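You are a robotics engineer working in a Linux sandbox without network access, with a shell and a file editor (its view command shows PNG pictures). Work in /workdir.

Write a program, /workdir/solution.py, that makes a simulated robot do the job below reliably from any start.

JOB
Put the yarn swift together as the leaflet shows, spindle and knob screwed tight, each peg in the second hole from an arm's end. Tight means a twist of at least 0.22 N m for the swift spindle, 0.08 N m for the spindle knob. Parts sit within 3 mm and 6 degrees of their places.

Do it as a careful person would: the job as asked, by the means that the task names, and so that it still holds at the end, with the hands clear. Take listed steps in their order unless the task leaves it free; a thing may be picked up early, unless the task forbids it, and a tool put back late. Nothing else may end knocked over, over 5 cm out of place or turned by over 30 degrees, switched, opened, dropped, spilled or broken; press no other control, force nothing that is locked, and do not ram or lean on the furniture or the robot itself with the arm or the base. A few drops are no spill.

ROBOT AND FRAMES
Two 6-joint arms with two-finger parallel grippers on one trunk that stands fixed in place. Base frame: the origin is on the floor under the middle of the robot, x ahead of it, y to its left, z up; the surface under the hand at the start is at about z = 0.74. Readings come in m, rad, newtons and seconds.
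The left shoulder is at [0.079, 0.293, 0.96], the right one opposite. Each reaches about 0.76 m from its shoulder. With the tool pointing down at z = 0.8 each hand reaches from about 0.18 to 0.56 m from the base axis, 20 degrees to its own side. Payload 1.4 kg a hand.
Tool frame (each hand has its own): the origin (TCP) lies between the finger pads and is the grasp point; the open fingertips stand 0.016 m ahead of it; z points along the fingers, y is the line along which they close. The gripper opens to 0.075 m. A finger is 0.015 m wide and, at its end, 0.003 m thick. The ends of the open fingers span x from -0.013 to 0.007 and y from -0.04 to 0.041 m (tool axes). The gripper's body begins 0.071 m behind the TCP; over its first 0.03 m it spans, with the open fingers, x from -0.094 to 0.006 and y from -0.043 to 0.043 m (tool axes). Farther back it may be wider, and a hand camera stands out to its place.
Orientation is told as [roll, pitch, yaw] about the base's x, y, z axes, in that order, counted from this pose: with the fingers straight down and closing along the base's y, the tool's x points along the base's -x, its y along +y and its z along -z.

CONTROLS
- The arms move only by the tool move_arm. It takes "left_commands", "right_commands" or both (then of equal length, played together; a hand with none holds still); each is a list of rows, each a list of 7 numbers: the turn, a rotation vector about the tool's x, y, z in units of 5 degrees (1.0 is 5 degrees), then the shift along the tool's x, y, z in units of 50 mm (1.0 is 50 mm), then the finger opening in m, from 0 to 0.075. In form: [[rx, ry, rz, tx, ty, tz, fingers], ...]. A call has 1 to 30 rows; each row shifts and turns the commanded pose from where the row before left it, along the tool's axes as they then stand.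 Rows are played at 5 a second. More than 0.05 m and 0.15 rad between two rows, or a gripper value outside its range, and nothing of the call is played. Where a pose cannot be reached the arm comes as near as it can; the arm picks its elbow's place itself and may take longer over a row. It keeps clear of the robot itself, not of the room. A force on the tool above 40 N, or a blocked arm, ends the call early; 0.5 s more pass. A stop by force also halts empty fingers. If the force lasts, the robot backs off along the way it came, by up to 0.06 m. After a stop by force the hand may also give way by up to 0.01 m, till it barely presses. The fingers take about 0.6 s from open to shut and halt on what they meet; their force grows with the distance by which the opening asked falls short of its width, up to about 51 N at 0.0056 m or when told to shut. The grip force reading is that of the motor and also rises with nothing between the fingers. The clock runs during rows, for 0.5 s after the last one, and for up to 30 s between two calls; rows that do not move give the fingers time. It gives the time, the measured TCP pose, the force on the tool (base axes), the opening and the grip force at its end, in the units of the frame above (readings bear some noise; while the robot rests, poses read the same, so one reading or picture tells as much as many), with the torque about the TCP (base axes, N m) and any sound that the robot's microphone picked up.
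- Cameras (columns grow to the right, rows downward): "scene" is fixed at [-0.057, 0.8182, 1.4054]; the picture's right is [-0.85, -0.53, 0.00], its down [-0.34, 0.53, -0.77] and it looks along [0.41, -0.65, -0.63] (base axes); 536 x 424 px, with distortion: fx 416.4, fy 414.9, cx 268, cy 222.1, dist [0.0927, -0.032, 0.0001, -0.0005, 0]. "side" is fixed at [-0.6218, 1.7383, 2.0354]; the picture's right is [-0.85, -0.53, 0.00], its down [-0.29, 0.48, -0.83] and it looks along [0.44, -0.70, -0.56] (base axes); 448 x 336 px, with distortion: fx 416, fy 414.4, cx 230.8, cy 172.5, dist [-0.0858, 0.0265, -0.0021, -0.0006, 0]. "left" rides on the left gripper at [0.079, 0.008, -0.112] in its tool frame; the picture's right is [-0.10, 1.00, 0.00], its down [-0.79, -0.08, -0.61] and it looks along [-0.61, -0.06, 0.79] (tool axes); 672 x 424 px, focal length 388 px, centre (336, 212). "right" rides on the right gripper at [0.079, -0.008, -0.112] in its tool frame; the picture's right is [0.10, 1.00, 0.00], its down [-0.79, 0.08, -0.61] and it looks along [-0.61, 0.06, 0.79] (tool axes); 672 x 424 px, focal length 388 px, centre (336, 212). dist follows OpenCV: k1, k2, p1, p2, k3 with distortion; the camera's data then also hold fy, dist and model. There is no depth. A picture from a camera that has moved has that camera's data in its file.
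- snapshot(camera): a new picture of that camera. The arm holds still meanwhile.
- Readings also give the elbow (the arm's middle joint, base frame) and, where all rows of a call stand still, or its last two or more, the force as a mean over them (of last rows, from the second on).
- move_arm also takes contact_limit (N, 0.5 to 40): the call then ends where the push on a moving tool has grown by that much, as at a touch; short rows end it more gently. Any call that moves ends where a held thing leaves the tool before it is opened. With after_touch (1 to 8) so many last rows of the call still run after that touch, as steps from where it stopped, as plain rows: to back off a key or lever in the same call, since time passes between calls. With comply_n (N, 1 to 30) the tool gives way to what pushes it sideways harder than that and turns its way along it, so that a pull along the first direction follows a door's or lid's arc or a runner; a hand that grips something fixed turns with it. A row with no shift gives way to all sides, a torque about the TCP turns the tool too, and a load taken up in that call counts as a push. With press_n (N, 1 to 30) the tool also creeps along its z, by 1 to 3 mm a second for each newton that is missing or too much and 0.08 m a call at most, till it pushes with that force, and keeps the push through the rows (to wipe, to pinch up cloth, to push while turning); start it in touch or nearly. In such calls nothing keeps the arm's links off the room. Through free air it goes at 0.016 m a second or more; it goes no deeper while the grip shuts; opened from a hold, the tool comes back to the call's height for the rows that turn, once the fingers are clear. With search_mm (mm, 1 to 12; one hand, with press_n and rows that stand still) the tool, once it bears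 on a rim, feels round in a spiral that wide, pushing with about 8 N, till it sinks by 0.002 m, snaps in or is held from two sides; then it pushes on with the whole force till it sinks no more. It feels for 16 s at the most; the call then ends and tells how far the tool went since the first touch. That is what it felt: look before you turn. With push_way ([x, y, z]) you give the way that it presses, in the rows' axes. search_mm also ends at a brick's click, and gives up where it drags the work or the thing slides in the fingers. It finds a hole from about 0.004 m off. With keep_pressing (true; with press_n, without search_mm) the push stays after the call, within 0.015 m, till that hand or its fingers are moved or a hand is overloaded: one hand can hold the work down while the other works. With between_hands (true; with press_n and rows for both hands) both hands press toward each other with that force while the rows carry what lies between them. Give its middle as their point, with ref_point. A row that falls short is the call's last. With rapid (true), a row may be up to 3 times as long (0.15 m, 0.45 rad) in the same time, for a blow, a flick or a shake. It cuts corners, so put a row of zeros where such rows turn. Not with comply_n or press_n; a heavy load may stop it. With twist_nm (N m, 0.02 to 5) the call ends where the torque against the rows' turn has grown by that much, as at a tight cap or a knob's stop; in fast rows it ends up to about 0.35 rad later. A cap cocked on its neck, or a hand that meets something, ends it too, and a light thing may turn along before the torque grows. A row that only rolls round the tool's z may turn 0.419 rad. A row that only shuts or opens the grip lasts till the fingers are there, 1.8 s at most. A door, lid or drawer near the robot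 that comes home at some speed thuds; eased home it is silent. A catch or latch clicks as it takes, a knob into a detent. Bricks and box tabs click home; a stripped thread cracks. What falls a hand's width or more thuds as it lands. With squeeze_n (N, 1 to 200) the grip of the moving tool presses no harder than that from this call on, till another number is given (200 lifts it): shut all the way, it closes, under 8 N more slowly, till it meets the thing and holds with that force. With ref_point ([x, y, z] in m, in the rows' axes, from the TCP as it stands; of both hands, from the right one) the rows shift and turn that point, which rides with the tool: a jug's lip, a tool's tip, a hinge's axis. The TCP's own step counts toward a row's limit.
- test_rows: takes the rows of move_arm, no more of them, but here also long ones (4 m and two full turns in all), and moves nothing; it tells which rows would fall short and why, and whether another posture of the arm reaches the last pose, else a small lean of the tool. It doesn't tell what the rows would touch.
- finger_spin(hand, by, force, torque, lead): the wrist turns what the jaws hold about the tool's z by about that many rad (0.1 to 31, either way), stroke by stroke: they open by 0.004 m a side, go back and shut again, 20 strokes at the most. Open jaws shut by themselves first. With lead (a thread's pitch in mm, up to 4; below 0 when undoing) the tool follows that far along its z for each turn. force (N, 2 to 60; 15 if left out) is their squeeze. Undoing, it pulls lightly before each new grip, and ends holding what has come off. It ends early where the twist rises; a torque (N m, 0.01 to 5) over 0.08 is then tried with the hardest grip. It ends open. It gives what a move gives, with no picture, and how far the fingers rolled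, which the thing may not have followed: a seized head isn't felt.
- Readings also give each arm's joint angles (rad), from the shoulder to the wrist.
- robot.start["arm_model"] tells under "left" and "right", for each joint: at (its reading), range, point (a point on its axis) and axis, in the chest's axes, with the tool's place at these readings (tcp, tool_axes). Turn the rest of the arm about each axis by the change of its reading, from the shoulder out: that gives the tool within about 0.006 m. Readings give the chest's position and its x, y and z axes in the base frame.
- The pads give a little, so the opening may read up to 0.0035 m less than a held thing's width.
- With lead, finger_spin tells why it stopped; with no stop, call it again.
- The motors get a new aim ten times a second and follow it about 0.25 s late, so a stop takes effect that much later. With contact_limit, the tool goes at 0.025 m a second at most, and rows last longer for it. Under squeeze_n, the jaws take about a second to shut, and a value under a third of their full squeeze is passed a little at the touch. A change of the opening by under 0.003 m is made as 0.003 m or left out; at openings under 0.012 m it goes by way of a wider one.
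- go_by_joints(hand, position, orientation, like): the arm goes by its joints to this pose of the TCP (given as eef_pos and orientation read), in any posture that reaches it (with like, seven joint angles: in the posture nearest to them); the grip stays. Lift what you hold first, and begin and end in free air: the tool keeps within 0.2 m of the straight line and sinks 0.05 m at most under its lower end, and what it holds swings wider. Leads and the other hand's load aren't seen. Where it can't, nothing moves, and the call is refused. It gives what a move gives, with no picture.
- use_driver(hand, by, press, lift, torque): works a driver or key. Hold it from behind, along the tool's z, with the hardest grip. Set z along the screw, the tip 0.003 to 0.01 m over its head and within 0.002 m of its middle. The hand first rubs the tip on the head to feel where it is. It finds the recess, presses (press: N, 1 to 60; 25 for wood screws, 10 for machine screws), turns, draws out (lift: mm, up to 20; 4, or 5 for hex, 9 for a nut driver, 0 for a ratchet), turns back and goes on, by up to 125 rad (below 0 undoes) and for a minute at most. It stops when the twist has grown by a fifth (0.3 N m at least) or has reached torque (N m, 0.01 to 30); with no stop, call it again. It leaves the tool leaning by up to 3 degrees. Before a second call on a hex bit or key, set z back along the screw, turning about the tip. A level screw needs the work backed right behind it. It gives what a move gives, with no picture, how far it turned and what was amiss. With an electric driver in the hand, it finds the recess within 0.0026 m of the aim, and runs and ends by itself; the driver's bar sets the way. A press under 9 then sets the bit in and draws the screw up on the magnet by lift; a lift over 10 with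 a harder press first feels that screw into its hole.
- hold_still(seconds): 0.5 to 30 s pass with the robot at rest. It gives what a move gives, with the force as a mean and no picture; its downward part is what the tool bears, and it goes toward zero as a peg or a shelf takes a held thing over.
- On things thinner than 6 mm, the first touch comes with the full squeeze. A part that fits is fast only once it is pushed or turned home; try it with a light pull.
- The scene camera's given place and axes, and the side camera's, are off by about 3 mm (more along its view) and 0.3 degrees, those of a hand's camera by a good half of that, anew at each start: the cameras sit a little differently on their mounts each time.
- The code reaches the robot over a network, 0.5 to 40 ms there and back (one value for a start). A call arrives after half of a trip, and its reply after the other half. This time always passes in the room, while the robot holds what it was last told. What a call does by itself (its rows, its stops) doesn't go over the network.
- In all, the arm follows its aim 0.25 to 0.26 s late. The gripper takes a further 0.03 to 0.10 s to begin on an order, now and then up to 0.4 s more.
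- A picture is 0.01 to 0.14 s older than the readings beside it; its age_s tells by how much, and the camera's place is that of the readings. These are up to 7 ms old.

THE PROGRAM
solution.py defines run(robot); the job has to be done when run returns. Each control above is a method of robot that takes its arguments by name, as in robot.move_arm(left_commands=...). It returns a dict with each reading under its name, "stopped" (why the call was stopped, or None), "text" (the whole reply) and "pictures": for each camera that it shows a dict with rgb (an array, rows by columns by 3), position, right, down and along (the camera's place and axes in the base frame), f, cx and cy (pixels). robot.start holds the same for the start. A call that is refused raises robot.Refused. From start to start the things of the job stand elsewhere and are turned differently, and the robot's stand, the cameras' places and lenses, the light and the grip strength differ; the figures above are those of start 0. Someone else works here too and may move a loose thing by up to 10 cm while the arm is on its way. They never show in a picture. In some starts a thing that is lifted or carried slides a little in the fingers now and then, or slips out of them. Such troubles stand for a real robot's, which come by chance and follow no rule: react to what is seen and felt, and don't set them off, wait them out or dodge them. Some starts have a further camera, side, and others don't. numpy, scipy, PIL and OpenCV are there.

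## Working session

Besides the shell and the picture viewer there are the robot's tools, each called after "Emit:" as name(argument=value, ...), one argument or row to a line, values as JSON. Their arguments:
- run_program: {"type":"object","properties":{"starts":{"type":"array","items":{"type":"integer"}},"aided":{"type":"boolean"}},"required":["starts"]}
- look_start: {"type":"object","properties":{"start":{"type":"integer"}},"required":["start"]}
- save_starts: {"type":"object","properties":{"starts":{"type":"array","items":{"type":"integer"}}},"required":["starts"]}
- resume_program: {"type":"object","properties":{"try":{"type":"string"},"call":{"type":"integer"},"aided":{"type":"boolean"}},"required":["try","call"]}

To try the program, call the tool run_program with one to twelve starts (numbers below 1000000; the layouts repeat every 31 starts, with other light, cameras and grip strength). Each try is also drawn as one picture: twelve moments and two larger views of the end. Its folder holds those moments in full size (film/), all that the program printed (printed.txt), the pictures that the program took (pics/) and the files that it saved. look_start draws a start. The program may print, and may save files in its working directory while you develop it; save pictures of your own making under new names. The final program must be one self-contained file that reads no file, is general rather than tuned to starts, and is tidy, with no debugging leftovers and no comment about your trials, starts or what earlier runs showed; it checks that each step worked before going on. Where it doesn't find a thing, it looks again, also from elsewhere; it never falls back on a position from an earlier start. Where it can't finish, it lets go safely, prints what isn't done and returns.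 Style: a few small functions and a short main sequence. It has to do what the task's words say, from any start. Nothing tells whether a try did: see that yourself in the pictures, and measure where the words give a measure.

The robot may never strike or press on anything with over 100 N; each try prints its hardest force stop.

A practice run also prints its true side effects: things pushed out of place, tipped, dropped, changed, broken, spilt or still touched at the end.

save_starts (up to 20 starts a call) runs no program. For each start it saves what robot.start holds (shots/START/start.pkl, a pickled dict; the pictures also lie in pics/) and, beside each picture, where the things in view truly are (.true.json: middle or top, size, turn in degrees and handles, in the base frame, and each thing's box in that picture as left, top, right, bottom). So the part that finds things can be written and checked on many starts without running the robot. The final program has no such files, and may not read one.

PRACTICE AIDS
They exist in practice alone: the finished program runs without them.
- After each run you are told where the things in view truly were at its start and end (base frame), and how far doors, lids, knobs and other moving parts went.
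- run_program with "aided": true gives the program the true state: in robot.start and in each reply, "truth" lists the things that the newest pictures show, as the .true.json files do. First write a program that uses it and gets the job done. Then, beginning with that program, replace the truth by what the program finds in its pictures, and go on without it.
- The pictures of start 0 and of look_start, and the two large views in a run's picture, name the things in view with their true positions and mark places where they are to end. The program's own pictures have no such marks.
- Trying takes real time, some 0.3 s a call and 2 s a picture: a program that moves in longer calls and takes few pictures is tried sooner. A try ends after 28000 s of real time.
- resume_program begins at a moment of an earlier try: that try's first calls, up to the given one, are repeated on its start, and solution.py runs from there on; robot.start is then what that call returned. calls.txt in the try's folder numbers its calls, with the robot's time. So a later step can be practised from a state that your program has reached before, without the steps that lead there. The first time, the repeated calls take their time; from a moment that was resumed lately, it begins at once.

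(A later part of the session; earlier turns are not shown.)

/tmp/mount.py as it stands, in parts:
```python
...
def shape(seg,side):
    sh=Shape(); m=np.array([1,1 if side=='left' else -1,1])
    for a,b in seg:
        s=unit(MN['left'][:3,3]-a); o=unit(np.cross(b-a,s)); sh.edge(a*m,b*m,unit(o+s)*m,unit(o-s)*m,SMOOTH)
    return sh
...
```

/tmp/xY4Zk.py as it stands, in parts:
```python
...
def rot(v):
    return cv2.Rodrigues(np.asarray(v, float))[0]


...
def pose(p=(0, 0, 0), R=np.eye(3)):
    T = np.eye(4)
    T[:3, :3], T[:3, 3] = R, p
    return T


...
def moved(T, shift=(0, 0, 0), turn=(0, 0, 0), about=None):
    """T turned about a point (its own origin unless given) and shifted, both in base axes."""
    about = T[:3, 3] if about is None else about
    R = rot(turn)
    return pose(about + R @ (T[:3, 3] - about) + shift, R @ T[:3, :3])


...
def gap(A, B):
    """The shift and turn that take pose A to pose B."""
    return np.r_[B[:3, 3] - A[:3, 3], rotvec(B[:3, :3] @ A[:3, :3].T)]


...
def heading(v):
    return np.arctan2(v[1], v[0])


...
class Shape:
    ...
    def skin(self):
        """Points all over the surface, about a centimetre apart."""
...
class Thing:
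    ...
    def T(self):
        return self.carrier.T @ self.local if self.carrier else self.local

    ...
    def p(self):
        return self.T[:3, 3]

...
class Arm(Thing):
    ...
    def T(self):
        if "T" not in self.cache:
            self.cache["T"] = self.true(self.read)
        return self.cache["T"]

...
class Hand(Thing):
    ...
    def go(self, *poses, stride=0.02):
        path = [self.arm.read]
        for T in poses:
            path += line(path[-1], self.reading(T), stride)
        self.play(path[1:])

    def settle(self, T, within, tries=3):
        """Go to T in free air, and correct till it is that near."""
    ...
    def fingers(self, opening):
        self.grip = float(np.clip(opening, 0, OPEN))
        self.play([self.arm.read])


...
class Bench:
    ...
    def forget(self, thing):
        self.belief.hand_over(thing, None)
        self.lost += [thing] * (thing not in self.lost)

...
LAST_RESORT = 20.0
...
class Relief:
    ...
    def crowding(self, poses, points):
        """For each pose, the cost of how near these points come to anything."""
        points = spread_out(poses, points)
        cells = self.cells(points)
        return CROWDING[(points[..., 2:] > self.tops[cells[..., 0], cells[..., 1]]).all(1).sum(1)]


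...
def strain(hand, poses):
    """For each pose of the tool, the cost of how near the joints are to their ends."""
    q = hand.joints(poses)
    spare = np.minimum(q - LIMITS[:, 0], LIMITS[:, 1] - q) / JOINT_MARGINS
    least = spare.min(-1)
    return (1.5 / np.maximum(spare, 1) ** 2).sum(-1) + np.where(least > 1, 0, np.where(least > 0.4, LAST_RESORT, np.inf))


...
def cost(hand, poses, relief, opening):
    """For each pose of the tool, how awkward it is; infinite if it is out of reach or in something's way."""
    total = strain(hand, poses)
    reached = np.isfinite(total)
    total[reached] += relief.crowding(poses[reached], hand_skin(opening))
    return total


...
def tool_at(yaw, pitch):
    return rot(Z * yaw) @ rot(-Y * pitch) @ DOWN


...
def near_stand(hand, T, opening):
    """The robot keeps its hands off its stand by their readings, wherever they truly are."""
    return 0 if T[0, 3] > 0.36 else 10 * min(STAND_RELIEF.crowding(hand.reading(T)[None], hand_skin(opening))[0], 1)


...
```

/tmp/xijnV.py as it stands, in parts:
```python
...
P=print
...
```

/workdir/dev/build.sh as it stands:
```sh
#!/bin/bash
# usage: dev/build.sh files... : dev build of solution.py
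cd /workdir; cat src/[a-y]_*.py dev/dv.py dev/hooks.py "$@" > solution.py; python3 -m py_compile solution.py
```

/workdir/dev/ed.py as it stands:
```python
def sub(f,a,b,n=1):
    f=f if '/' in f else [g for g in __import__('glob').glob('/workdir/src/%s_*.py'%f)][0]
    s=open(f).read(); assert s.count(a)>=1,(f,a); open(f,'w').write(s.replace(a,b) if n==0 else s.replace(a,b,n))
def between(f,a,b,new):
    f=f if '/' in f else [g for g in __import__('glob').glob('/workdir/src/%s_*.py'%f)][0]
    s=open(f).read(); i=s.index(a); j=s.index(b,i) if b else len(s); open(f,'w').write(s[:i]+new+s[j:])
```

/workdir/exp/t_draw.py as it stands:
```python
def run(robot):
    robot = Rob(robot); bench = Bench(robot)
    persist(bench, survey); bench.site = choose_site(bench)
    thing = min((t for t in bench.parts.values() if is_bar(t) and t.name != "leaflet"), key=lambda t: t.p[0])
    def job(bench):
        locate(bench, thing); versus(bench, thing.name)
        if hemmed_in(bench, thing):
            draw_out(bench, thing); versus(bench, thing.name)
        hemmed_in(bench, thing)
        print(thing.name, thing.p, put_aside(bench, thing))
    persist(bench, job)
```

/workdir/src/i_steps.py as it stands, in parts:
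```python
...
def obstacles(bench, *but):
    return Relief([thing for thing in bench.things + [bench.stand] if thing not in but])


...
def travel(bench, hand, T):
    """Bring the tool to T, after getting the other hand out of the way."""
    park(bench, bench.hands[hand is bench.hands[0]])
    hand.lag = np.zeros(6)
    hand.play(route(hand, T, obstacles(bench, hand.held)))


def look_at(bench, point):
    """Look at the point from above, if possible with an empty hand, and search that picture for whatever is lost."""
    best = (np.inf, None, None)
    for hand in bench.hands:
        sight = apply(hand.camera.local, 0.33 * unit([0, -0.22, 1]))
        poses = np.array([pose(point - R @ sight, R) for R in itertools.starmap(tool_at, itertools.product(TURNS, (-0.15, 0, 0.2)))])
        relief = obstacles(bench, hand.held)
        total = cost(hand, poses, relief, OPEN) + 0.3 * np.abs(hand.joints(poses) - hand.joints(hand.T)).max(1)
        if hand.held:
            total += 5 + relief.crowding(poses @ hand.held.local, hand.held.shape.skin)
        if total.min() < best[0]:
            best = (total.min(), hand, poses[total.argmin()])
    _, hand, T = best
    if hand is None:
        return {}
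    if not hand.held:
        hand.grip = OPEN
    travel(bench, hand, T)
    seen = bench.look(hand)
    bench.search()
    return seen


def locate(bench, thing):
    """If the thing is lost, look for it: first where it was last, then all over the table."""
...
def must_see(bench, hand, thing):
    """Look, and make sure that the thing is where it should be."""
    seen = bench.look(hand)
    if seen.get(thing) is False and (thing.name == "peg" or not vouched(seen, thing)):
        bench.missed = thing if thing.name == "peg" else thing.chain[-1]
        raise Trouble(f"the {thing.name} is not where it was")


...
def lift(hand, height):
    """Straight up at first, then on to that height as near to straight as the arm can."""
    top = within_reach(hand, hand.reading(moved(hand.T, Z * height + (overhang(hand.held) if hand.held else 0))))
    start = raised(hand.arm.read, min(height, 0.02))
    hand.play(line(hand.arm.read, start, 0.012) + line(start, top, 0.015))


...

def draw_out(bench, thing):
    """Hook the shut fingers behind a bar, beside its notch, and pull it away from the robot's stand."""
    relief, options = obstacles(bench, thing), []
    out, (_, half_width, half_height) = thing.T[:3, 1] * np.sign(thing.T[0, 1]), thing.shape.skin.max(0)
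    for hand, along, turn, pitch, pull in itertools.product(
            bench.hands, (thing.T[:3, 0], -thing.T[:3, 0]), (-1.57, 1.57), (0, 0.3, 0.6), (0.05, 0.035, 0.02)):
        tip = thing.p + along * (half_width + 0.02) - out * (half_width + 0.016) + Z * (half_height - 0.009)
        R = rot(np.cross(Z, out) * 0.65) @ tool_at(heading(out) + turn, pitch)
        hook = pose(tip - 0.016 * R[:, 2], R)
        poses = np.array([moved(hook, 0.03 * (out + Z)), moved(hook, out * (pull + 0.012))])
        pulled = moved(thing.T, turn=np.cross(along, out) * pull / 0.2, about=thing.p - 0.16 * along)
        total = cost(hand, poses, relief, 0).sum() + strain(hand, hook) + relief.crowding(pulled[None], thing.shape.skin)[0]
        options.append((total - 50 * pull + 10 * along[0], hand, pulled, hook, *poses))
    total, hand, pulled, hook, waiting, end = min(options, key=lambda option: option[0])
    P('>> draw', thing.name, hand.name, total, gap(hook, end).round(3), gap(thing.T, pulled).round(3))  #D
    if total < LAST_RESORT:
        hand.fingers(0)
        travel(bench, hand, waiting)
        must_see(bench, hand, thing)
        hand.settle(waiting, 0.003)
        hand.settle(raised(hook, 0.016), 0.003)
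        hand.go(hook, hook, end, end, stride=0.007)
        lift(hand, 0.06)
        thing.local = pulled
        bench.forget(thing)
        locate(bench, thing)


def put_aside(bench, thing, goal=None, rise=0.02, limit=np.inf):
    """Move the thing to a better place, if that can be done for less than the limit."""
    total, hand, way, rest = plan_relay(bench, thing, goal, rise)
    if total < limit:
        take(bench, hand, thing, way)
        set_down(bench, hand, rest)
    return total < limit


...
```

```bash
cd /workdir; for s in 25 56 87 8 39 20 51; do echo "# $s"; grep -E '>> (hemmed|draw)|TROUB|PLAN|vs ' runs/029_start$s/log.txt | cut -c1-170; done; grep -n -B12 -A3 "TROUB" runs/029_start25/log.txt | cut -c1-260 | head -60
```

```text
# 25
>> hemmed lower foot [0.2  0.01 0.75] 10.835120111008223
>> draw lower foot left -2.718024153169818 [0.06 0.01 0.   0.   0.   0.  ] [ 0.04 -0.    0.    0.   -0.   -0.25]
TROUBLE job the left arm was stopped: it fell short
TROUBLE job it found no way there; nothing moved
>> hemmed lower foot [0.2  0.01 0.75] 12.175620149650591
>> draw lower foot left -2.4372278604698017 [0.05 0.01 0.   0.   0.   0.  ] [ 0.03  0.    0.    0.   -0.   -0.17]
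>> hemmed lower foot [0.23 0.01 0.75] 4.40859427849875
PLAN relay lower foot 5.3 ('left', array([ 0.  ,  0.3 ,  0.  ,  0.04, -0.18]), array([0.42, 0.42]))
# 56
>> hemmed lower foot [0.2  0.02 0.75] 16.185942476540983
>> draw lower foot left -2.5893816517539427 [0.06 0.01 0.   0.   0.   0.  ] [ 0.04 -0.    0.    0.    0.   -0.25]
TROUBLE job the left arm was stopped: it fell short
>> hemmed lower foot [0.2  0.02 0.75] 16.339647144350362
>> draw lower foot left -2.5978257305535886 [0.06 0.01 0.   0.   0.   0.  ] [ 0.04 -0.    0.    0.    0.   -0.25]
TROUBLE job the left arm was stopped: it fell short
TROUBLE job it found no way there; nothing moved
>> hemmed lower foot [0.2  0.02 0.75] 16.339647144350362
>> draw lower foot left -2.5978257305535886 [0.06 0.01 0.   0.   0.   0.  ] [ 0.04 -0.    0.    0.    0.   -0.25]
TROUBLE job the left arm was stopped: it fell short
>> hemmed lower foot [0.2  0.02 0.75] 16.046259426019347
>> draw lower foot left -2.1655971443234336 [ 0.05  0.   -0.    0.    0.    0.  ] [ 0.03  0.   -0.   -0.    0.   -0.17]
TROUBLE job the left arm was stopped: it fell short
TROUBLE job it found no way there; nothing moved
>> hemmed lower foot [0.2  0.02 0.75] 16.043569857261417
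>> draw lower foot left -2.1655971443234336 [ 0.05  0.   -0.    0.    0.    0.  ] [ 0.03  0.   -0.   -0.    0.   -0.17]
>> hemmed lower foot [0.23 0.02 0.75] 2.9963188699004197
PLAN relay lower foot 3.9 ('left', array([ 3.14,  0.45,  0.  ,  0.04, -0.18]), array([ 0.25, -0.13]))
# 87
>> hemmed lower foot [0.19 0.01 0.75] 99
>> draw lower foot left -2.5331934715725253 [0.06 0.01 0.   0.   0.   0.  ] [ 0.04 -0.    0.    0.    0.   -0.25]
TROUBLE job the lower foot is not where it was
>> hemmed lower foot [0.23 0.09 0.75] 0.9150179362868269
>> hemmed lower foot [0.23 0.09 0.75] 0.9150179362868269
PLAN relay lower foot 1.9 ('left', array([0.  , 0.15, 0.04, 0.04, 0.  ]), array([0.42, 0.36]))
# 8
>> hemmed lower arm [0.21 0.2  0.75] 5.653141755985971
>> draw lower arm right -1.7056088985570041 [ 0.05 -0.   -0.    0.    0.    0.  ] [ 0.03  0.   -0.    0.    0.    0.17]
>> hemmed lower arm [0.23 0.21 0.75] 1.5344236766659112
PLAN relay lower arm 3.0 ('left', array([0.  , 0.3 , 0.1 , 0.03, 0.  ]), array([0.38, 0.59]))
# 39
>> hemmed lower arm [0.21 0.2  0.75] 7.231117768874657
>> draw lower arm right -1.7540544544441543 [ 0.05 -0.    0.    0.    0.    0.  ] [ 0.03  0.    0.   -0.   -0.    0.17]
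>> hemmed lower arm [0.23 0.2  0.75] 1.9687432011647878
PLAN relay lower arm 3.0 ('right', array([ 3.14,  0.15, -0.04,  0.03,  0.  ]), array([ 0.49, -0.35]))
# 20
>> hemmed lower arm [0.2  0.33 0.75] 13.014353610464727
>> draw lower arm left -2.0975913986436194 [ 0.06  0.   -0.    0.    0.    0.  ] [ 0.04 -0.   -0.   -0.   -0.   -0.25]
>> hemmed lower arm [0.24 0.33 0.75] 0.5740411351091428
PLAN relay lower arm 2.0 ('left', array([0.  , 0.15, 0.  , 0.03, 0.  ]), array([0.37, 0.56]))
# 51
>> hemmed lower arm [0.2  0.33 0.75] 8.164401911011932
>> draw lower arm left -2.0824014112311735 [ 0.06  0.   -0.    0.    0.    0.  ] [ 0.04 -0.    0.    0.   -0.   -0.25]
>> hemmed lower arm [0.23 0.33 0.75] 0.5715711455560106
PLAN relay lower arm 2.1 ('left', array([0.  , 0.  , 0.  , 0.03, 0.  ]), array([0.38, 0.59]))
25-   #13 53.1s l 6r  [0.2693, 0.3511, 0.9474] F [1.3, 0.6, 1.4] M [-0.01, 0.0, -0.02] g 0.0749 0 
26- look 6 left Larm! Uarm(-2,-2,1|0.2) Ufoot(-1,-3,-3|0.3) Lfoot(1,1,-1|0.5) block(0,-0,2|0.2) Larm(-0,-3,-2|0.4)
27->> twins arm 27 [(np.float64(0.76), 490), (np.float64(0.72), 464)]
28->> site 4.8 905 [0.38 0.26] 60
29->> hemmed lower foot [0.2  0.01 0.75] 10.835120111008223
30->> draw lower foot left -2.718024153169818 [0.06 0.01 0.   0.   0.   0.  ] [ 0.04 -0.    0.    0.   -0.   -0.25]
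31-   #15 56.4s l 1r  [0.2693, 0.351, 0.9473] F [-0.9, 0.9, -0.3] M [0.02, -0.03, -0.01] g 0.0000 42 
32-   #16 60.0s l 13r  [0.1986, 0.0483, 0.8028] F [-1.2, 0.5, -0.3] M [0.01, -0.01, 0.02] g 0.0000 42 
33- look 7 left Lfoot(-8,-6,-4|0.4) Uarm(-1,-1,-0|0.3)
34-   #18 61.1s l 1r  [0.1922, 0.036, 0.7978] F [-0.1, 1.2, 0.1] M [0.04, -0.02, 0.01] g 0.0000 42 
35-   #19 62.0s l 2r  [0.1643, 0.0323, 0.782] F [-0.5, -0.1, 1.0] M [-0.01, 0.0, -0.05] g 0.0000 42 left hand out of reach, approached as far as the arm can: row 2 (row 2: the arm would meet the robot's body; short by 0.003 m and 0.0 rad)
36-   #20 62.7s l go_by_joints {'position': [0.1643, 0.0323, 0.782], 'orientation': [-0.644, -0.045, -1.471], 'like': [0.96, 0.735, 0.0, 1.81, 0.915, 1.0, -0.621]} [0.1646, 0.0324, 0.7818] F [-0.4, -1.0, 0.2] M [-0.01, -0.06, -0.03] g 0.0000 42 
37:TROUBLE job the left arm was stopped: it fell short
38-== checkpoint trouble_20 call 20 t 63
39-   #21 63.7s l 1r  [0.1648, 0.0324, 0.7818] F [0.3, -0.2, 0.2] M [0.06, 0.0, -0.02] g 0.0139 0 
40-   #22 64.4s l 4r  [0.1643, 0.0323, 0.7822] F [1.0, -1.4, -0.3] M [-0.04, 0.0, -0.01] g 0.0139 0 left hand out of reach, approached as far as the arm can: row 1 (row 1: the arm would meet the robot's body; short by 0.009 m and 0.0 rad)
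41-   REFUSED go_by_joints it found no way there; nothing moved
42:TROUBLE job it found no way there; nothing moved
43-== checkpoint trouble_22 call 22 t 64
44-   #23 65.3s l 1r  [0.1625, 0.0324, 0.7841] F [-0.8, -0.1, 2.2] M [-0.12, 0.03, -0.06] g 0.0259 0 left_mean force: [-0.47, 0.12, 1.37] | right_mean force: [-0.02, -0.23, -0.12]
45-   #24 66.7s l 4r  [0.1727, 0.0288, 0.8159] F [1.7, 0.5, -2.2] M [-0.05, -0.04, -0.03] g 0.0278 0 
```

```bash
cd /workdir; PYTHONPATH=dev python3 - <<'E'
from ed import *
between('i','def draw_out(','def put_aside(','''def draw_out(bench, thing):
    """Hook the shut fingers behind a bar, beside its notch, and pull it away from the robot's stand."""
    relief, options = obstacles(bench, thing), []
    out, (_, half_width, half_height) = thing.T[:3, 1] * np.sign(thing.T[0, 1]), thing.shape.skin.max(0)
    sides = (thing.T[:3, 0], -thing.T[:3, 0])
    for hand, along, turn, pitch, lean in itertools.product(bench.hands, sides, (-1.57, 1.57), (0, 0.3, 0.6), (0.65, 0.8)):
        tip = thing.p + along * (half_width + 0.02) - out * (half_width + 0.014) + Z * (half_height - 0.009)
        R = rot(np.cross(Z, out) * lean) @ tool_at(heading(out) + turn, pitch)
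        hook = pose(tip - 0.016 * R[:, 2], R)
        over, waiting = moved(hook, 0.004 * out + 0.014 * Z), moved(hook, 0.03 * (out + Z))
        start = strain(hand, hook) + near_stand(hand, over, 0) + 10 * along[0] + lean
        for pull in (0.05, 0.035, 0.02):
            end = moved(hook, out * (pull + 0.012))
            pulled = moved(thing.T, turn=np.cross(along, out) * pull / 0.2, about=thing.p - 0.16 * along)
            total = cost(hand, np.array([waiting, end]), relief, 0).sum() + relief.crowding(pulled[None], thing.shape.skin)[0]
            options.append((start + total - 50 * pull, hand, pulled, waiting, over, hook, end))
    total, hand, pulled, waiting, over, hook, end = min(options, key=lambda option: option[0])
    P('>> draw', thing.name, hand.name, total, gap(hook, end).round(3), gap(thing.T, pulled).round(3), hook[:3, 2], near_stand(hand, over, 0))  #D
    if total < LAST_RESORT:
        hand.fingers(0)
        travel(bench, hand, waiting)
        before = thing.p
        must_see(bench, hand, thing)
        over, hook, end = (moved(T, thing.p - before) for T in (over, hook, end))
        hand.settle(over, 0.003)
        hand.go(hook, hook, end, end, stride=0.007)
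        lift(hand, 0.06)
        thing.local = pulled
        bench.forget(thing)
        locate(bench, thing)


''')
sub('i','''        before = thing.p
        must_see(bench, hand, thing)
        over, hook, end = (moved(T, thing.p - before) for T in (over, hook, end))
''','''        expected = thing.p.copy()
        must_see(bench, hand, thing)
        over, hook, end = (moved(T, thing.p - expected) for T in (over, hook, end))
''')
sub('k','''                if not hand.held:
                    hand.fingers''','''                if not hand.held and hand.opening > 0.003:
                    hand.fingers''')
E
dev/build.sh exp/t_draw.py; cat src/j_fit.py
```

```text
# ---------------------------------------------------------------- fitting parts

class Joint(NamedTuple):
    """Where a part goes on its base."""
    base: Thing
    seat: np.ndarray
    entry: float  # how far above its seat the part begins to engage
    mouth: float = 0.0  # where on the part's axis that happens
    male: bool = False
    rest: float = 0.0  # how far above its seat it stays until it is screwed down


def height(thing, joint):
    return (inv(joint.base.T @ joint.seat) @ thing.T)[2, 3]


def sits(thing, joint):
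    x, y, z = (inv(joint.seat) @ thing.local)[:3, 3]
    return thing.carrier is joint.base and np.hypot(x, y) < 0.01 and z < joint.rest + (0.006 if thing.name == "peg" else 0.003)


class Fit:
    """The held part over its seat. Places are in mm from where it begins to engage, leans in degrees, pushes in N."""

    def __init__(self, bench, hand, joint):
        self.bench, self.hand, self.thing, self.joint = bench, hand, hand.held, joint
        goal = best_variant(bench, hand, raised(joint.base.T @ joint.seat, joint.rest), joint.entry + 0.02)
        self.seat = inv(joint.base.T) @ raised(goal, -joint.rest)
        tool = goal @ inv(self.thing.local)
        ahead = unit(np.cross(tool[:3, 1], Z))
        ahead *= -1 if is_bar(self.thing) and ahead @ (tool - goal)[:3, 3] < -0.01 else 1
        self.axes = np.column_stack([ahead, np.cross(Z, ahead), Z])
        self.pitch, self.level, self.tip = np.arctan2(-tool[2, 0], -tool[2, 2]), None, None
        P('>> fit', self.thing.name, hand.name, round(self.pitch, 2), hand.joints(tool).round(2))  #D

    def part(self, place, lean=(0, 0), yaw=0):
        T = moved(self.joint.base.T @ self.seat, self.axes @ place / 1000 + Z * self.joint.entry)
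        return moved(T, turn=self.axes @ np.radians([-lean[1], lean[0], yaw]), about=apply(T, Z * self.joint.mouth))

    def tool(self, *where):
        return self.part(*where) @ inv(self.thing.local)

    @property
    def place(self):
        return (apply(self.thing.T, Z * self.joint.mouth) - apply(self.part((0, 0, 0)), Z * self.joint.mouth)) @ self.axes * 1000

    def play(self, *steps):
        """Each step is a place, then a lean, a push and a yaw if there are any."""
        def command(place, lean=(0, 0), push=(0, 0, 0), yaw=0):
            return self.hand.pushing(self.tool(place, lean, yaw), self.axes @ push, apply(self.part(place), Z * self.joint.mouth))
        self.hand.play([command(*step) for step in steps])

    @property
    def sunk(self):
        """How far the part is above the level at which it was felt to rest, by the arm's readings alone; else as it is seen."""
        if self.level is None:
            return self.place[2]
        now, then = (apply(self.hand.arm.true(read), self.tip)[2] for read in (self.hand.arm.read, self.level))
        return (now - then) * 1000

    def look(self, shaken=0.0):
        """Look again, as the base may have moved. The arms tip when a peg presses on them."""
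        self.bench.shake(self.joint.base, shaken)
        if self.thing.name == "peg":
            self.bench.belief.loosen(self.joint.base, ROCK * shaken)
        must_see(self.bench, self.hand, self.joint.base)

    def hover(self, aside=0):
        """Bring the part over its place, first to one side if it would hide that."""
        travel(self.bench, self.hand, self.tool((0, -aside, 16)))
        self.look(1)
        self.hand.trim()
        self.hand.go(self.tool((0, 0, 12)), self.tool((0, 0, 7)))
        self.look()
        self.hand.trim()

    def back_off(self, *where):
        self.hand.go(raised(self.hand.T, 0.01 - self.place[2] / 1000), self.tool(*where), stride=0.012)

    def peck(self, u, v, gain, depths=(-2, -1)):
        """Lift the part well clear and set it down lightly. Coming down the same way each time, it errs alike, which is learnt."""
        hand, yaw = self.hand, 3 * is_bar(self.thing)
        self.play(*[[(u, v, h), (0, 0), (0, 0, 0), yaw * max(h - 6, 0) / 10] for h in (16, 16, 10, 6, 3, 0, *depths[:-1])],
                  [(u, v, depths[-1]), (0, 0), (0, 0, -2)])
        error = gap(hand.T, self.tool((u, v, self.place[2])))
        P('>> peck', self.thing.name, np.round([u, v], 1), self.place.round(1), np.degrees(error[3:] @ self.axes).round(1))  #D
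        hand.lag = np.clip(hand.lag + gain * error * [1, 1, 0, 0.5, 0.5, 1], -MOST_LAG, MOST_LAG)

    def rests(self):
        """Take in that the part rests on its base's face. This corrects its range, which the camera judges poorly."""
        thing, belief, error = self.thing, self.bench.belief, self.place[2] / 1000
        sight = unit(thing.local[:3, 3] - self.hand.camera.local[:3, 3])
        belief.loosen(thing, [np.r_[sight * min(abs(error), 0.006), 0, 0, 0]])
        belief.observe(thing, self.joint.base, raised(thing.T, -error), np.diag([0, 0, 0.0003 ** -2, 0, 0, 0]))

    def feel(self):
        """Touch down beside the hole, to find the level of its mouth."""
        for _ in range(4):
            self.peck(0, 6, 0.8)
            self.look(1)
            error = self.place[2]
            P('>> feel', self.place.round(1))  #D
            self.level, self.tip = self.hand.arm.read, apply(self.thing.local, Z * self.joint.mouth)
            self.bench.shake(self.joint.base, abs(error) / 4)
            self.rests()
            if error > -2.5:
                return
        raise Trouble(f"the {self.thing.name} finds nothing to rest on")

    def push_home(self):
        """Press the part down in growing steps, rocking it, and stirring it where it sticks. True if it is well in."""
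        depth, stuck = (self.joint.rest - self.joint.entry) * 1000, False
        for step in (4, 8, 16, 16, 16, 16, 16):
            (u, v, top), sunk = self.place, self.sunk
            end = max(top - step, depth)
            stir = [[(u, v, top), (0, 0), (-3 * np.cos(a), 3 * np.sin(a), -1.5)] for a in np.arange(9) * np.pi / 4]
            press = [[(u, v, h), (np.cos(2 * k), np.sin(2 * k)), (0, 0, -0.7)]
                     for k, h in enumerate(np.linspace(top, end, int(abs(top - end) / 4) + 2))]
            self.play(*[[(u, v, top + 2)], *stir] * int(stuck), *press, [(u, v, end), (0, 0), (0, 0, -3)], [(u, v, end)])
            self.look(1)
            P('>> home', self.place.round(1), round(depth, 1), round(self.sunk, 1))  #D
            stuck = self.sunk > sunk - 1.2
            if norm(self.place[:2]) > 6 or stuck and self.sunk > -2.5:
                return False
            if max(self.place[2], self.sunk) < min(depth + 3, depth / 2):
                return True
        return max(self.place[2], self.sunk) < -7 and self.thing.name != "upper arm"


class Chances:
    """Where the hole may be, about the place where it is seen, after the tries so far."""

    def __init__(self, fit):
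        self.spots = np.dstack(np.meshgrid(*[np.arange(-24, 25) / 4] * 2, indexing="ij"))
        offsets = (self.spots - [GRIPS[fit.thing.name].aim, 0]) / [1.7 + 3 * max(fit.pitch, 0) * (fit.thing.name != "peg"), 1.3]
        self.chance = (1 + (offsets ** 2).sum(2)) ** -3

    def best(self):
        return self.spots[np.unravel_index(cv2.GaussianBlur(self.chance, (0, 0), 3).argmax(), self.chance.shape)]

    def missed(self, place):
        self.chance *= 1 - 0.8 * np.exp(-((self.spots - place[:2]) ** 2).sum(2) ** 2)


def cross_lap(bench, hand, joint):
    """Lay the held foot into the other's notch: tilted, so that first one pair of walls and then the other find each other."""
    fit = Fit(bench, hand, joint)
    travel(bench, hand, fit.tool((4, -26, 17), (7, 0)))
    for attempt in range(4):
        fit.look(2 * (attempt > 0))
        hand.trim()
        hand.go(fit.tool((4, -12, 8), (7, 0)))
        fit.look()
        hand.trim()
        fit.play([(4, -12, 3), (7, 0)], [(4, -12, -2.5), (7, 0)], [(2, -12, -2.5), (7, 0)], [(0, -12, -2.5), (7, 0), (-1, 0, 0)],
                 [(0, -12, -5), (4, 3), (-1, 0, -0.5)], [(0, -12, -8), (1, 6), (-1, 0, -1)], [(0, -11, -11), (0, 10), (-0.5, 0, -1)],
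                 [(0, -10, -12), (0, 11), (0, 0, -1)])
        P('>> lap1', fit.place.round(1))  #D
        if fit.place[2] < -5:
            fit.play([(0, -5, -13), (0, 11), (0, 0.7, -1)], [(0, 0, -14), (0, 11), (0, 1.4, -1)], [(0, 0, -14.5), (0, 11), (0, 2, -1)],
                     [(0, 0, -16), (0, 7), (0, 2, -1.5)], [(0, 0, -17), (0, 3), (0, 2, -2)], [(0, 0, -19), (0, 0), (0, 1.5, -3)],
                     [(0, 0, -21), (0, 0), (0, 0, -5)], [(0, 0, -21), (0, 0), (0, 0, -1)])
            bench.shake(joint.base, 5)
            if fit.place[2] < -15:
                bench.belief.pin(fit.thing, joint.base, fit.seat, [0.0007, 0.0007, 1, 1, 1, 0.01])
            bench.look(hand)
            P('>> lap2', fit.place.round(1))  #D
            if height(fit.thing, joint) < 0.003:
                return
        fit.back_off((4, -26, 17), (7, 0))
    raise Trouble("the feet do not go into each other")


def plug(bench, hand, joint):
    """Put the held part's tenon into its hole, or its hole on the pin. Each try goes where the hole is then likeliest to be."""
    fit = Fit(bench, hand, joint)
    chances = Chances(fit)
    for _ in range(4):
        fit.hover(aside=25 * (not joint.male))
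        fit.feel()
        for _ in range(10):
            fit.peck(*chances.best(), 0.5)
            fit.look(0.5)
            P('>>   then', fit.place.round(1), round(fit.sunk, 1))  #D
            if abs(fit.sunk) < 0.5:
                fit.rests()
            chances.missed(fit.place)
            if min(fit.sunk, fit.place[2] + 1.8) < -0.5 and norm(fit.place[:2]) < 4.5 and fit.push_home():
                return
        fit.back_off((0, 0, 16))
    empty(bench, hand)
    raise Trouble(f"the {fit.thing.name} does not go in")


def stick_in(bench, hand, joint):
    """Put the held peg into its hole. After a miss the arms swing back level and may have spun, so they are looked at anew."""
    fit = Fit(bench, hand, joint)
    chances, arms = Chances(fit), [bench.parts["lower arm"], bench.parts["upper arm"]]
    fit.hover()
    untouched = [arm.local for arm in arms]
    for _ in range(14):
        fit.peck(*chances.best(), 0.6, depths=(-3, -6, -8))
        fit.look(2)
        P('>>   then', fit.place.round(1))  #D
        if fit.place[2] < -1.5 and norm(fit.place[:2]) < 4.5 and fit.push_home():
            return
        if fit.place[2] > -4:
            fit.rests()
        chances.missed(fit.place)
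        hand.go(raised(hand.T, 0.024))
        for arm, local in zip(arms, untouched):
            arm.local = moved(local, turn=Z * gap(local, arm.local)[5])
        fit.look(1)
        P('>>   top', fit.place.round(1))  #D
    raise Trouble("the peg does not go in")


# ---------------------------------------------------------------- screwing

LEAD = 0.00125 / (2 * np.pi)


class Screwing:
    """A hand that turns a part clockwise on its thread. Angles count from where a stroke begins."""

    def __init__(self, bench, hand, thing, joint, hold):
        self.bench, self.hand, self.thing, self.joint, self.width = bench, hand, thing, joint, GRIPS[thing.name].width
        runs = clockwise_runs(cost(hand, variants(thing, thing.T) @ hold, obstacles(bench, thing), self.width + 0.016))
        self.start, self.span = TURNS[runs.argmax()], TURNS[max(runs.max() - 1, 0)]
        self.hold = pose(R=rot(Z * self.start)) @ hold

    @property
    def angle(self):
        return wrap(heading((self.thing.T @ self.hold)[:3, 1]) - heading(self.hand.T[:3, 1]) - 2) + 2

    def path(self, end, press):
        poses = [self.thing.T @ pose(R=rot(-Z * angle)) @ self.hold
                 for angle in np.linspace(self.angle, end, int(abs(end - self.angle) / 0.39) + 2)]
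        return [self.hand.pushing(T, -Z * press, self.thing.p) for T in poses]

    def turn(self, end, press):
        """Turn on to that angle while pressing down. Gives the twist that is left at the end."""
        hand, thing, start = self.hand, self.thing, self.angle
        hand.lag = np.zeros(6)
        hand.play(self.path(end, press)[not hand.grip:], grip=0.0 if hand.grip else None, rapid=True)
        if abs(hand.opening - self.width) > 0.004:
            raise Trouble(f"the fingers have lost the {thing.name}")
        thing.local = raised(thing.local, -np.clip(LEAD * (self.angle - start), 0, max(height(thing, self.joint), 0)))
        return hand.reply[hand.name + "_ft_torque"][2]

    def release(self):
        self.hand.play(self.path(self.angle + 0.02, 0)[1:])
        self.bench.belief.loosen(self.thing.chain[-1], SLIDE * [1, 1, 1, 1, 1, 3])
        self.bench.belief.loosen(self.thing, [0.0001, 0.0001, 0.0002, 0.002, 0.002, 0])

    def back(self):
        """Let go, turn back to where the strokes begin, and look."""
        self.release()
        self.hand.play(self.path(0, 0)[1:], grip=self.width + 0.014, rapid=True)
        must_see(self.bench, self.hand, self.thing)
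        NOTE(self.bench, 'turned', self.thing, self.joint.base.T @ self.joint.seat)  #D

    def tighten(self, torque):
        """Long strokes bring the part near its seat. Then it is felt for; pressing keeps the feet from turning along.

        Late in a stroke the fingers may bind, so the twist counts only soon after a fresh grip.
        """
        resisted, aim, tight = 0, self.angle, False
        for _ in range(200):
            if tight or aim + (0.04 if resisted else 0.14) > self.span + 0.02:
                self.back()
                resisted, aim = min(resisted, 3), 0
            step = 0.04 if resisted else np.clip((height(self.thing, self.joint) - 0.0013) / LEAD, 0.14, max(self.span - aim, 0.14))
            aim += step
            twist = self.turn(aim, min(4 + 4 * resisted, 14) if self.joint.male else 3)
            P('>> twist', round(aim, 2), round(self.angle, 2), twist, '%.1f' % (height(self.thing, self.joint) * 1000), self.hand.force, self.hand.arm.read[2, 3])  #D
            tight = resisted and twist > torque * (1 if resisted < 8 else 0.75)
            if tight and aim < 0.6:
                return
            resisted = resisted + 1 if twist > 0.12 else max(min(resisted, 3) - 1, 0)
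        raise Trouble(f"the {self.thing.name} does not get tight")


def screw(bench, thing, joint, torque):
    """Screw a part that sits on its thread till it resists with that torque."""
    locate(bench, thing)
    ways = [Way(0, pitch, 0, GRIPS[thing.name].width) for pitch in (0, 0.15)]
    options = [(Screwing(bench, hand, thing, joint, inv(thing.T) @ grasp(thing, way)), way) for way in ways for hand in bench.hands]
    screwing, way = max(options, key=lambda option: option[0].span - option[1].pitch)
    hand = screwing.hand
    P('>> screw', hand.name, way.pitch, screwing.span)  #D
    reach_for(bench, hand, thing, way._replace(yaw=screwing.start))
    screwing.tighten(torque)
    screwing.release()
    hand.fingers(way.opening)
    withdraw(bench, hand)
    NOTE(bench, 'tight', thing, joint.base.T @ joint.seat)  #D
    if abs(height(thing, joint)) > 0.003:
        raise Trouble(f"the {thing.name} is tight, but not on its seat")
    bench.belief.put(thing, joint.seat, RATTLE * [1, 1, 1, 1, 1, 0], joint.base)


def seat(bench, hand, joint):
    """The held part is on its base: it rides on that from now on."""
    thing, hand.held = hand.held, None
    local, above = inv(joint.base.T) @ thing.T, max(height(thing, joint) - joint.rest, 0)
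    T = min(variants(thing, joint.seat), key=lambda T: norm(gap(T, local)[3:])) if is_bar(thing) else joint.seat
    spins = thing.name == "lower arm"
    spread = [0.0003, 0.0003, 0.0015 + above / 2, 0.01, 0.01, 0.03 if spins else 0.005 * is_bar(thing)]
    bench.belief.put(thing, moved(T, Z * (joint.rest + above / 3), Z * gap(T, local)[5] * spins), spread, joint.base)


def mount(bench, thing, joint, fit=plug):
    """Fetch a part, fit it, and see that it sits."""
    locate(bench, joint.base)
    bench.site = bench.parts["lower foot"].T
    hand = fetch(bench, thing, joint.base.T @ raised(joint.seat, joint.rest), joint.entry + 0.02)
    fit(bench, hand, joint)
    seat(bench, hand, joint)
    if thing.name == "knob":
        screwing = Screwing(bench, hand, thing, joint, inv(thing.T) @ hand.T)
        screwing.turn(screwing.span, 3)
        screwing.release()
    hand.fingers(hand.opening + 0.014)
    bench.shake(joint.base, 2)
    if not withdraw(bench, hand).get(thing) or not sits(thing, joint):
        verify(bench, thing)
    NOTE(bench, 'left', thing, joint.base.T @ joint.seat)  #D
    if not sits(thing, joint):
        raise Trouble(f"the {thing.name} does not sit as it should")


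# ---------------------------------------------------------------- the arms and their pegs

def turn_arms(bench, angle, within):
    """Swing the mounted arms round by that angle, guiding one of them between the half-open fingers."""
    lower, spindle = bench.parts["lower arm"], bench.parts["spindle"]
    goal = heading(lower.local[:3, 0]) + angle
    for _ in range(5):
        angle = wrap(goal - heading(lower.local[:3, 0]))
        if abs(angle) < within:
            return
        turns = np.linspace(0, angle, int(abs(angle) / 0.1) + 2)
        riders = [thing for thing in bench.things if lower in thing.chain]
        fixed, best = obstacles(bench, *riders), (-np.inf,)
        for arm in filter(is_bar, riders):
            for value, hand, way in pickups([hand for hand in bench.hands if not hand.held], arm, obstacles(bench, arm)):
                if abs(way.offset) > 0.06 and not way.lean:
                    poses = np.array([moved(grasp(arm, way), turn=Z * turn, about=spindle.p) for turn in turns])
                    count = np.argmin(np.r_[cost(hand, poses, fixed, way.opening) < 3, False])
                    best = max(best, (12 * count / len(turns) - value, count, arm, hand, way), key=lambda option: option[0])
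        if np.isinf(best[0]) or best[1] < 2:
            break
        _, count, arm, hand, way = best
        P('>> turn', round(angle, 2), round(turns[count - 1], 2), arm.name, hand.name, np.round(way, 2))  #D
        reach_for(bench, hand, arm, way)
        hand.fingers(way.width + 0.003)
        start, local = grasp(arm, way), lower.local
        arc = [moved(start, turn=Z * turn, about=spindle.p) for turn in turns[1:count]]
        hand.go(*arc)
        hand.settle(arc[-1], 0.002)
        lower.local = moved(local, turn=Z * gap(start, hand.T)[5])
        bench.shake(lower, 2)
        hand.fingers(way.opening)
        withdraw(bench, hand)
        NOTE(bench, 'turned', lower, bench.parts['upper foot'].T)  #D
    for hand in bench.hands:
        empty(bench, hand)
    raise Trouble("the arms can't be turned")


def free_holes(bench, holes):
    """The holes that have no peg yet. A peg that was lost and is found standing in one of them counts."""
    for thing in [bench.parts["lower arm"], *bench.pegs]:
        locate(bench, thing)
    for peg, hole in itertools.product(bench.pegs, holes):
        if peg.carrier is None and not lies(peg) and norm(peg.p - (hole.base.T @ hole.seat)[:3, 3]) < 0.012:
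            bench.belief.put(peg, hole.seat, 4 * RATTLE, hole.base)
    return [hole for hole in holes if not any(sits(peg, hole) for peg in bench.pegs)]


def set_peg(bench, holes, number):
    """Put the next peg in. If the free holes are hard to reach, first turn the arms."""
    lower, free = bench.parts["lower arm"], free_holes(bench, holes)
    if len(holes) - len(free) >= number:
        return
    pegs = [hand.held for hand in bench.hands if hand.held]
    pegs = pegs or [peg for peg in bench.pegs if not any(sits(peg, hole) for hole in holes)]
    plans, local = [], lower.local
    options = {peg: pickups(bench.hands, peg, obstacles(bench, peg)) for peg in pegs}
    for angle, extra in ((0, 0), (np.pi, 2.5), (np.pi / 2, 3.5), (-np.pi / 2, 3.5), (0.8, 4), (-0.8, 4)):
        lower.local = moved(local, turn=Z * angle)
        for peg in pegs if not plans or min(plans)[0] > extra + 2 else ():
            relief = obstacles(bench, peg)
            for hole in free:
                if peg.carrier in bench.hands:
                    total = delivery(peg.carrier, peg, inv(peg.local), hole.base.T @ hole.seat, 0.03, relief).min()
                else:
                    total = plan_move(options[peg], peg, hole.base.T @ hole.seat, 0.03, relief)[0]
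                plans.append((min(total, 99) + extra, len(plans), angle, peg, hole))
    lower.local = local
    _, _, angle, peg, hole = min(plans)
    P('>> peg', round(min(plans)[0], 1), angle)  #D
    turn_arms(bench, angle, 0.12)
    mount(bench, peg, hole, stick_in)


def square_up(bench, holes):
    """Look at the whole swift, and bring the arms over the feet as the leaflet shows them."""
    lower = bench.parts["lower arm"]
    for _ in range(6):
        seen = look_at(bench, lower.p)
        for peg in bench.pegs:
            if seen.get(peg) is False:
                verify(bench, peg)
        angle = wrap(heading(bench.parts["upper foot"].T[:3, 0]) - heading(lower.T[:3, 0]), np.pi)
        P('>> square', round(angle, 3), {t.name: s for t, s in seen.items()})  #D
        if free_holes(bench, holes):
            set_peg(bench, holes, len(holes))
        elif abs(angle) < 0.07:
            return
        else:
            turn_arms(bench, angle, 0.05)
    raise Trouble("the arms are not over the feet")
```

Emit:
run_program(
  starts=[25,56,87,118,149],
)

```text
start 25: the program ran to its end; ended at 114 s after 46 calls; force stops 0; side effects: none; picture: runs/030_start25/film.png
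truly, at the start (base frame, m): lower swift foot middle [0.202, 0.008, 0.752], turned -83.0 degrees; upper swift foot middle [0.523, 0.368, 0.752], turned 76.0 degrees; bearing ring middle [0.398, 0.149, 0.745], turned -106.0 degrees; swift arm middle [0.294, 0.328, 0.748], turned -87.0 degrees; swift arm middle [0.327, -0.143, 0.748], turned -88.0 degrees; yarn peg middle [0.485, -0.206, 0.805], turned -121.0 degrees; yarn peg middle [0.533, -0.235, 0.805], turned -121.0 degrees; yarn peg middle [0.457, -0.253, 0.805], turned -121.0 degrees; yarn peg middle [0.505, -0.282, 0.805], turned -121.0 degrees; swift spindle middle [0.653, -0.253, 0.758], turned 64.0 degrees; spindle knob middle [0.464, 0.044, 0.751], turned 56.0 degrees; red t-shirt middle [0.395, -0.77, 0.742], its own corners (two of the hem, then the upper outer ends) [[0.177, -0.637, 0.742], [0.204, -0.937, 0.743], [0.516, -0.99, 0.743], [0.475, -0.531, 0.743]], the middle of its top edge [0.574, -0.754, 0.742], 100% lying open; peg block middle [0.517, -0.207, 0.755], turned -121.0 degrees
truly, at the end (base frame, m): lower swift foot middle [0.438, 0.413, 0.752], turned 70.0 degrees; upper swift foot middle [0.523, 0.368, 0.752], turned 76.0 degrees; bearing ring middle [0.398, 0.149, 0.745], turned -106.0 degrees; swift arm middle [0.294, 0.328, 0.748], turned -87.0 degrees; swift arm middle [0.327, -0.143, 0.748], turned -88.0 degrees; yarn peg middle [0.485, -0.206, 0.805], turned -121.0 degrees; yarn peg middle [0.533, -0.235, 0.805], turned -121.0 degrees; yarn peg middle [0.457, -0.253, 0.805], turned -121.0 degrees; yarn peg middle [0.505, -0.282, 0.805], turned -121.0 degrees; swift spindle middle [0.653, -0.253, 0.758], turned 64.0 degrees; spindle knob middle [0.464, 0.044, 0.751], turned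 56.0 degrees; red t-shirt middle [0.395, -0.77, 0.742], its own corners (two of the hem, then the upper outer ends) [[0.177, -0.637, 0.742], [0.204, -0.937, 0.743], [0.516, -0.99, 0.743], [0.475, -0.531, 0.743]], the middle of its top edge [0.574, -0.754, 0.742], 100% lying open; leaflet middle [0.713, 0.147, 0.873], turned -94.0 degrees
the lower foot is not where it was; trying again
lower foot [0.22 0.01 0.75] True

start 56: the program crashed; ended at 111 s after 58 calls; force stops 0; side effects: none; picture: runs/030_start56/film.png
truly, at the start (base frame, m): lower swift foot middle [0.202, 0.008, 0.752], turned -83.0 degrees; upper swift foot middle [0.523, 0.368, 0.752], turned 76.0 degrees; bearing ring middle [0.398, 0.149, 0.745], turned -106.0 degrees; swift arm middle [0.294, 0.328, 0.748], turned -87.0 degrees; swift arm middle [0.327, -0.143, 0.748], turned -88.0 degrees; yarn peg middle [0.485, -0.206, 0.805], turned -121.0 degrees; yarn peg middle [0.533, -0.235, 0.805], turned -121.0 degrees; yarn peg middle [0.457, -0.253, 0.805], turned -121.0 degrees; yarn peg middle [0.505, -0.282, 0.805], turned -121.0 degrees; swift spindle middle [0.653, -0.253, 0.758], turned 64.0 degrees; spindle knob middle [0.464, 0.044, 0.751], turned 56.0 degrees; red t-shirt middle [0.395, -0.77, 0.742], its own corners (two of the hem, then the upper outer ends) [[0.177, -0.637, 0.742], [0.204, -0.937, 0.743], [0.516, -0.99, 0.743], [0.475, -0.531, 0.743]], the middle of its top edge [0.574, -0.754, 0.742], 100% lying open; leaflet middle [0.713, 0.147, 0.873], turned -94.0 degrees; peg block middle [0.517, -0.207, 0.755], turned -121.0 degrees
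truly, at the end (base frame, m): lower swift foot middle [0.188, 0.092, 0.752], turned -84.0 degrees; upper swift foot middle [0.523, 0.368, 0.752], turned 76.0 degrees; bearing ring middle [0.398, 0.149, 0.745], turned -106.0 degrees; swift arm middle [0.294, 0.328, 0.748], turned -87.0 degrees; swift arm middle [0.327, -0.143, 0.748], turned -88.0 degrees; yarn peg middle [0.485, -0.206, 0.805], turned -121.0 degrees; yarn peg middle [0.533, -0.235, 0.805], turned -121.0 degrees; yarn peg middle [0.457, -0.253, 0.805], turned -121.0 degrees; yarn peg middle [0.505, -0.282, 0.805], turned -121.0 degrees; swift spindle middle [0.653, -0.253, 0.758], turned 64.0 degrees; spindle knob middle [0.464, 0.044, 0.751], turned 56.0 degrees
the lower foot is not where it was; trying again
the right arm was stopped: it fell short; trying again
the right arm was stopped: it fell short; trying again
the right arm was stopped: it fell short; trying again
the right arm was stopped: it fell short; trying again
the right arm was stopped: it fell short; trying again
the right arm was stopped: it fell short; trying again
Traceback (most recent call last):
  File "solution.py", line 2295, in run
    persist(bench, job)
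    ~~~~~~~^^^^^^^^^^^^
  File "solution.py", line 2102, in persist
    raise Trouble("it failed too often")
<run_path>.Trouble: it failed too often

start 87: the program ran to its end; ended at 151 s after 56 calls; force stops 0; side effects: none; picture: runs/030_start87/film.png
truly, at the start (base frame, m): lower swift foot middle [0.202, 0.008, 0.752], turned -83.0 degrees; upper swift foot middle [0.523, 0.368, 0.752], turned 76.0 degrees; bearing ring middle [0.398, 0.149, 0.745], turned -106.0 degrees; swift arm middle [0.294, 0.328, 0.748], turned -87.0 degrees; swift arm middle [0.327, -0.143, 0.748], turned -88.0 degrees; yarn peg middle [0.485, -0.206, 0.805], turned -121.0 degrees; yarn peg middle [0.533, -0.235, 0.805], turned -121.0 degrees; yarn peg middle [0.457, -0.253, 0.805], turned -121.0 degrees; yarn peg middle [0.505, -0.282, 0.805], turned -121.0 degrees; swift spindle middle [0.653, -0.253, 0.758], turned 64.0 degrees; spindle knob middle [0.464, 0.044, 0.751], turned 56.0 degrees; peg block middle [0.517, -0.207, 0.755], turned -121.0 degrees
truly, at the end (base frame, m): lower swift foot middle [0.431, 0.42, 0.752], turned 61.0 degrees; upper swift foot middle [0.523, 0.368, 0.752], turned 76.0 degrees; bearing ring middle [0.398, 0.149, 0.745], turned -106.0 degrees; swift arm middle [0.294, 0.328, 0.748], turned -87.0 degrees; swift arm middle [0.327, -0.143, 0.748], turned -88.0 degrees; yarn peg middle [0.485, -0.206, 0.805], turned -121.0 degrees; yarn peg middle [0.533, -0.235, 0.805], turned -121.0 degrees; yarn peg middle [0.457, -0.253, 0.805], turned -121.0 degrees; yarn peg middle [0.505, -0.282, 0.805], turned -121.0 degrees; swift spindle middle [0.653, -0.253, 0.758], turned 64.0 degrees; spindle knob middle [0.464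, 0.044, 0.751], turned 56.0 degrees; red t-shirt middle [0.395, -0.77, 0.742], its own corners (two of the hem, then the upper outer ends) [[0.177, -0.637, 0.742], [0.204, -0.937, 0.743], [0.516, -0.99, 0.743], [0.475, -0.531, 0.743]], the middle of its top edge [0.574, -0.754, 0.742], 100% lying open; leaflet middle [0.713, 0.147, 0.873], turned -94.0 degrees
lower foot [0.23 0.01 0.75] True

start 118: the program ran to its end; ended at 96 s after 39 calls; force stops 0; side effects: none; picture: runs/030_start118/film.png
truly, at the start (base frame, m): lower swift foot middle [0.202, 0.008, 0.752], turned -83.0 degrees; upper swift foot middle [0.523, 0.368, 0.752], turned 76.0 degrees; bearing ring middle [0.398, 0.149, 0.745], turned -106.0 degrees; swift arm middle [0.294, 0.328, 0.748], turned -87.0 degrees; swift arm middle [0.327, -0.143, 0.748], turned -88.0 degrees; yarn peg middle [0.485, -0.206, 0.805], turned -121.0 degrees; yarn peg middle [0.533, -0.235, 0.805], turned -121.0 degrees; yarn peg middle [0.457, -0.253, 0.805], turned -121.0 degrees; yarn peg middle [0.505, -0.282, 0.805], turned -121.0 degrees; swift spindle middle [0.653, -0.253, 0.758], turned 64.0 degrees; spindle knob middle [0.464, 0.044, 0.751], turned 56.0 degrees; peg block middle [0.517, -0.207, 0.755], turned -121.0 degrees
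truly, at the end (base frame, m): lower swift foot middle [0.405, -0.033, 0.752], turned -82.0 degrees; upper swift foot middle [0.523, 0.368, 0.752], turned 76.0 degrees; bearing ring middle [0.398, 0.149, 0.745], turned -106.0 degrees; swift arm middle [0.294, 0.328, 0.748], turned -87.0 degrees; swift arm middle [0.327, -0.143, 0.748], turned -88.0 degrees; yarn peg middle [0.485, -0.206, 0.805], turned -121.0 degrees; yarn peg middle [0.533, -0.235, 0.805], turned -121.0 degrees; yarn peg middle [0.457, -0.253, 0.805], turned -121.0 degrees; yarn peg middle [0.505, -0.282, 0.805], turned -121.0 degrees; swift spindle middle [0.653, -0.253, 0.758], turned 64.0 degrees; spindle knob middle [0.464, 0.044, 0.751], turned 56.0 degrees; peg block middle [0.517, -0.207, 0.755], turned -121.0 degrees; leaflet middle [0.713, 0.147, 0.873], turned -94.0 degrees
lower foot [0.23 0.   0.75] True

start 149: the program ran to its end; ended at 104 s after 41 calls; force stops 0; side effects: none; picture: runs/030_start149/film.png
truly, at the start (base frame, m): lower swift foot middle [0.202, 0.008, 0.752], turned -83.0 degrees; upper swift foot middle [0.523, 0.368, 0.752], turned 76.0 degrees; bearing ring middle [0.398, 0.149, 0.745], turned -106.0 degrees; swift arm middle [0.294, 0.328, 0.748], turned -87.0 degrees; swift arm middle [0.327, -0.143, 0.748], turned -88.0 degrees; yarn peg middle [0.485, -0.206, 0.805], turned -121.0 degrees; yarn peg middle [0.533, -0.235, 0.805], turned -121.0 degrees; yarn peg middle [0.457, -0.253, 0.805], turned -121.0 degrees; yarn peg middle [0.505, -0.282, 0.805], turned -121.0 degrees; swift spindle middle [0.653, -0.253, 0.758], turned 64.0 degrees; spindle knob middle [0.464, 0.044, 0.751], turned 56.0 degrees; leaflet middle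 [0.713, 0.147, 0.873], turned -94.0 degrees; peg block middle [0.517, -0.207, 0.755], turned -121.0 degrees; red t-shirt middle [0.395, -0.77, 0.742], its own corners (two of the hem, then the upper outer ends) [[0.177, -0.637, 0.742], [0.204, -0.937, 0.743], [0.516, -0.99, 0.743], [0.475, -0.531, 0.743]], the middle of its top edge [0.574, -0.754, 0.742], 100% lying open
truly, at the end (base frame, m): lower swift foot middle [0.435, 0.414, 0.752], turned 67.0 degrees; upper swift foot middle [0.523, 0.368, 0.752], turned 76.0 degrees; bearing ring middle [0.398, 0.149, 0.745], turned -106.0 degrees; swift arm middle [0.294, 0.328, 0.748], turned -87.0 degrees; swift arm middle [0.327, -0.143, 0.748], turned -88.0 degrees; yarn peg middle [0.485, -0.206, 0.805], turned -121.0 degrees; yarn peg middle [0.533, -0.235, 0.805], turned -121.0 degrees; yarn peg middle [0.457, -0.253, 0.805], turned -121.0 degrees; yarn peg middle [0.505, -0.282, 0.805], turned -121.0 degrees; swift spindle middle [0.653, -0.253, 0.758], turned 64.0 degrees; spindle knob middle [0.464, 0.044, 0.751], turned 56.0 degrees; red t-shirt middle [0.395, -0.77, 0.742], its own corners (two of the hem, then the upper outer ends) [[0.177, -0.637, 0.742], [0.204, -0.937, 0.743], [0.516, -0.99, 0.743], [0.475, -0.531, 0.743]], the middle of its top edge [0.574, -0.754, 0.742], 100% lying open; leaflet middle [0.713, 0.147, 0.873], turned -94.0 degrees
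lower foot [0.22 0.01 0.75] True
```

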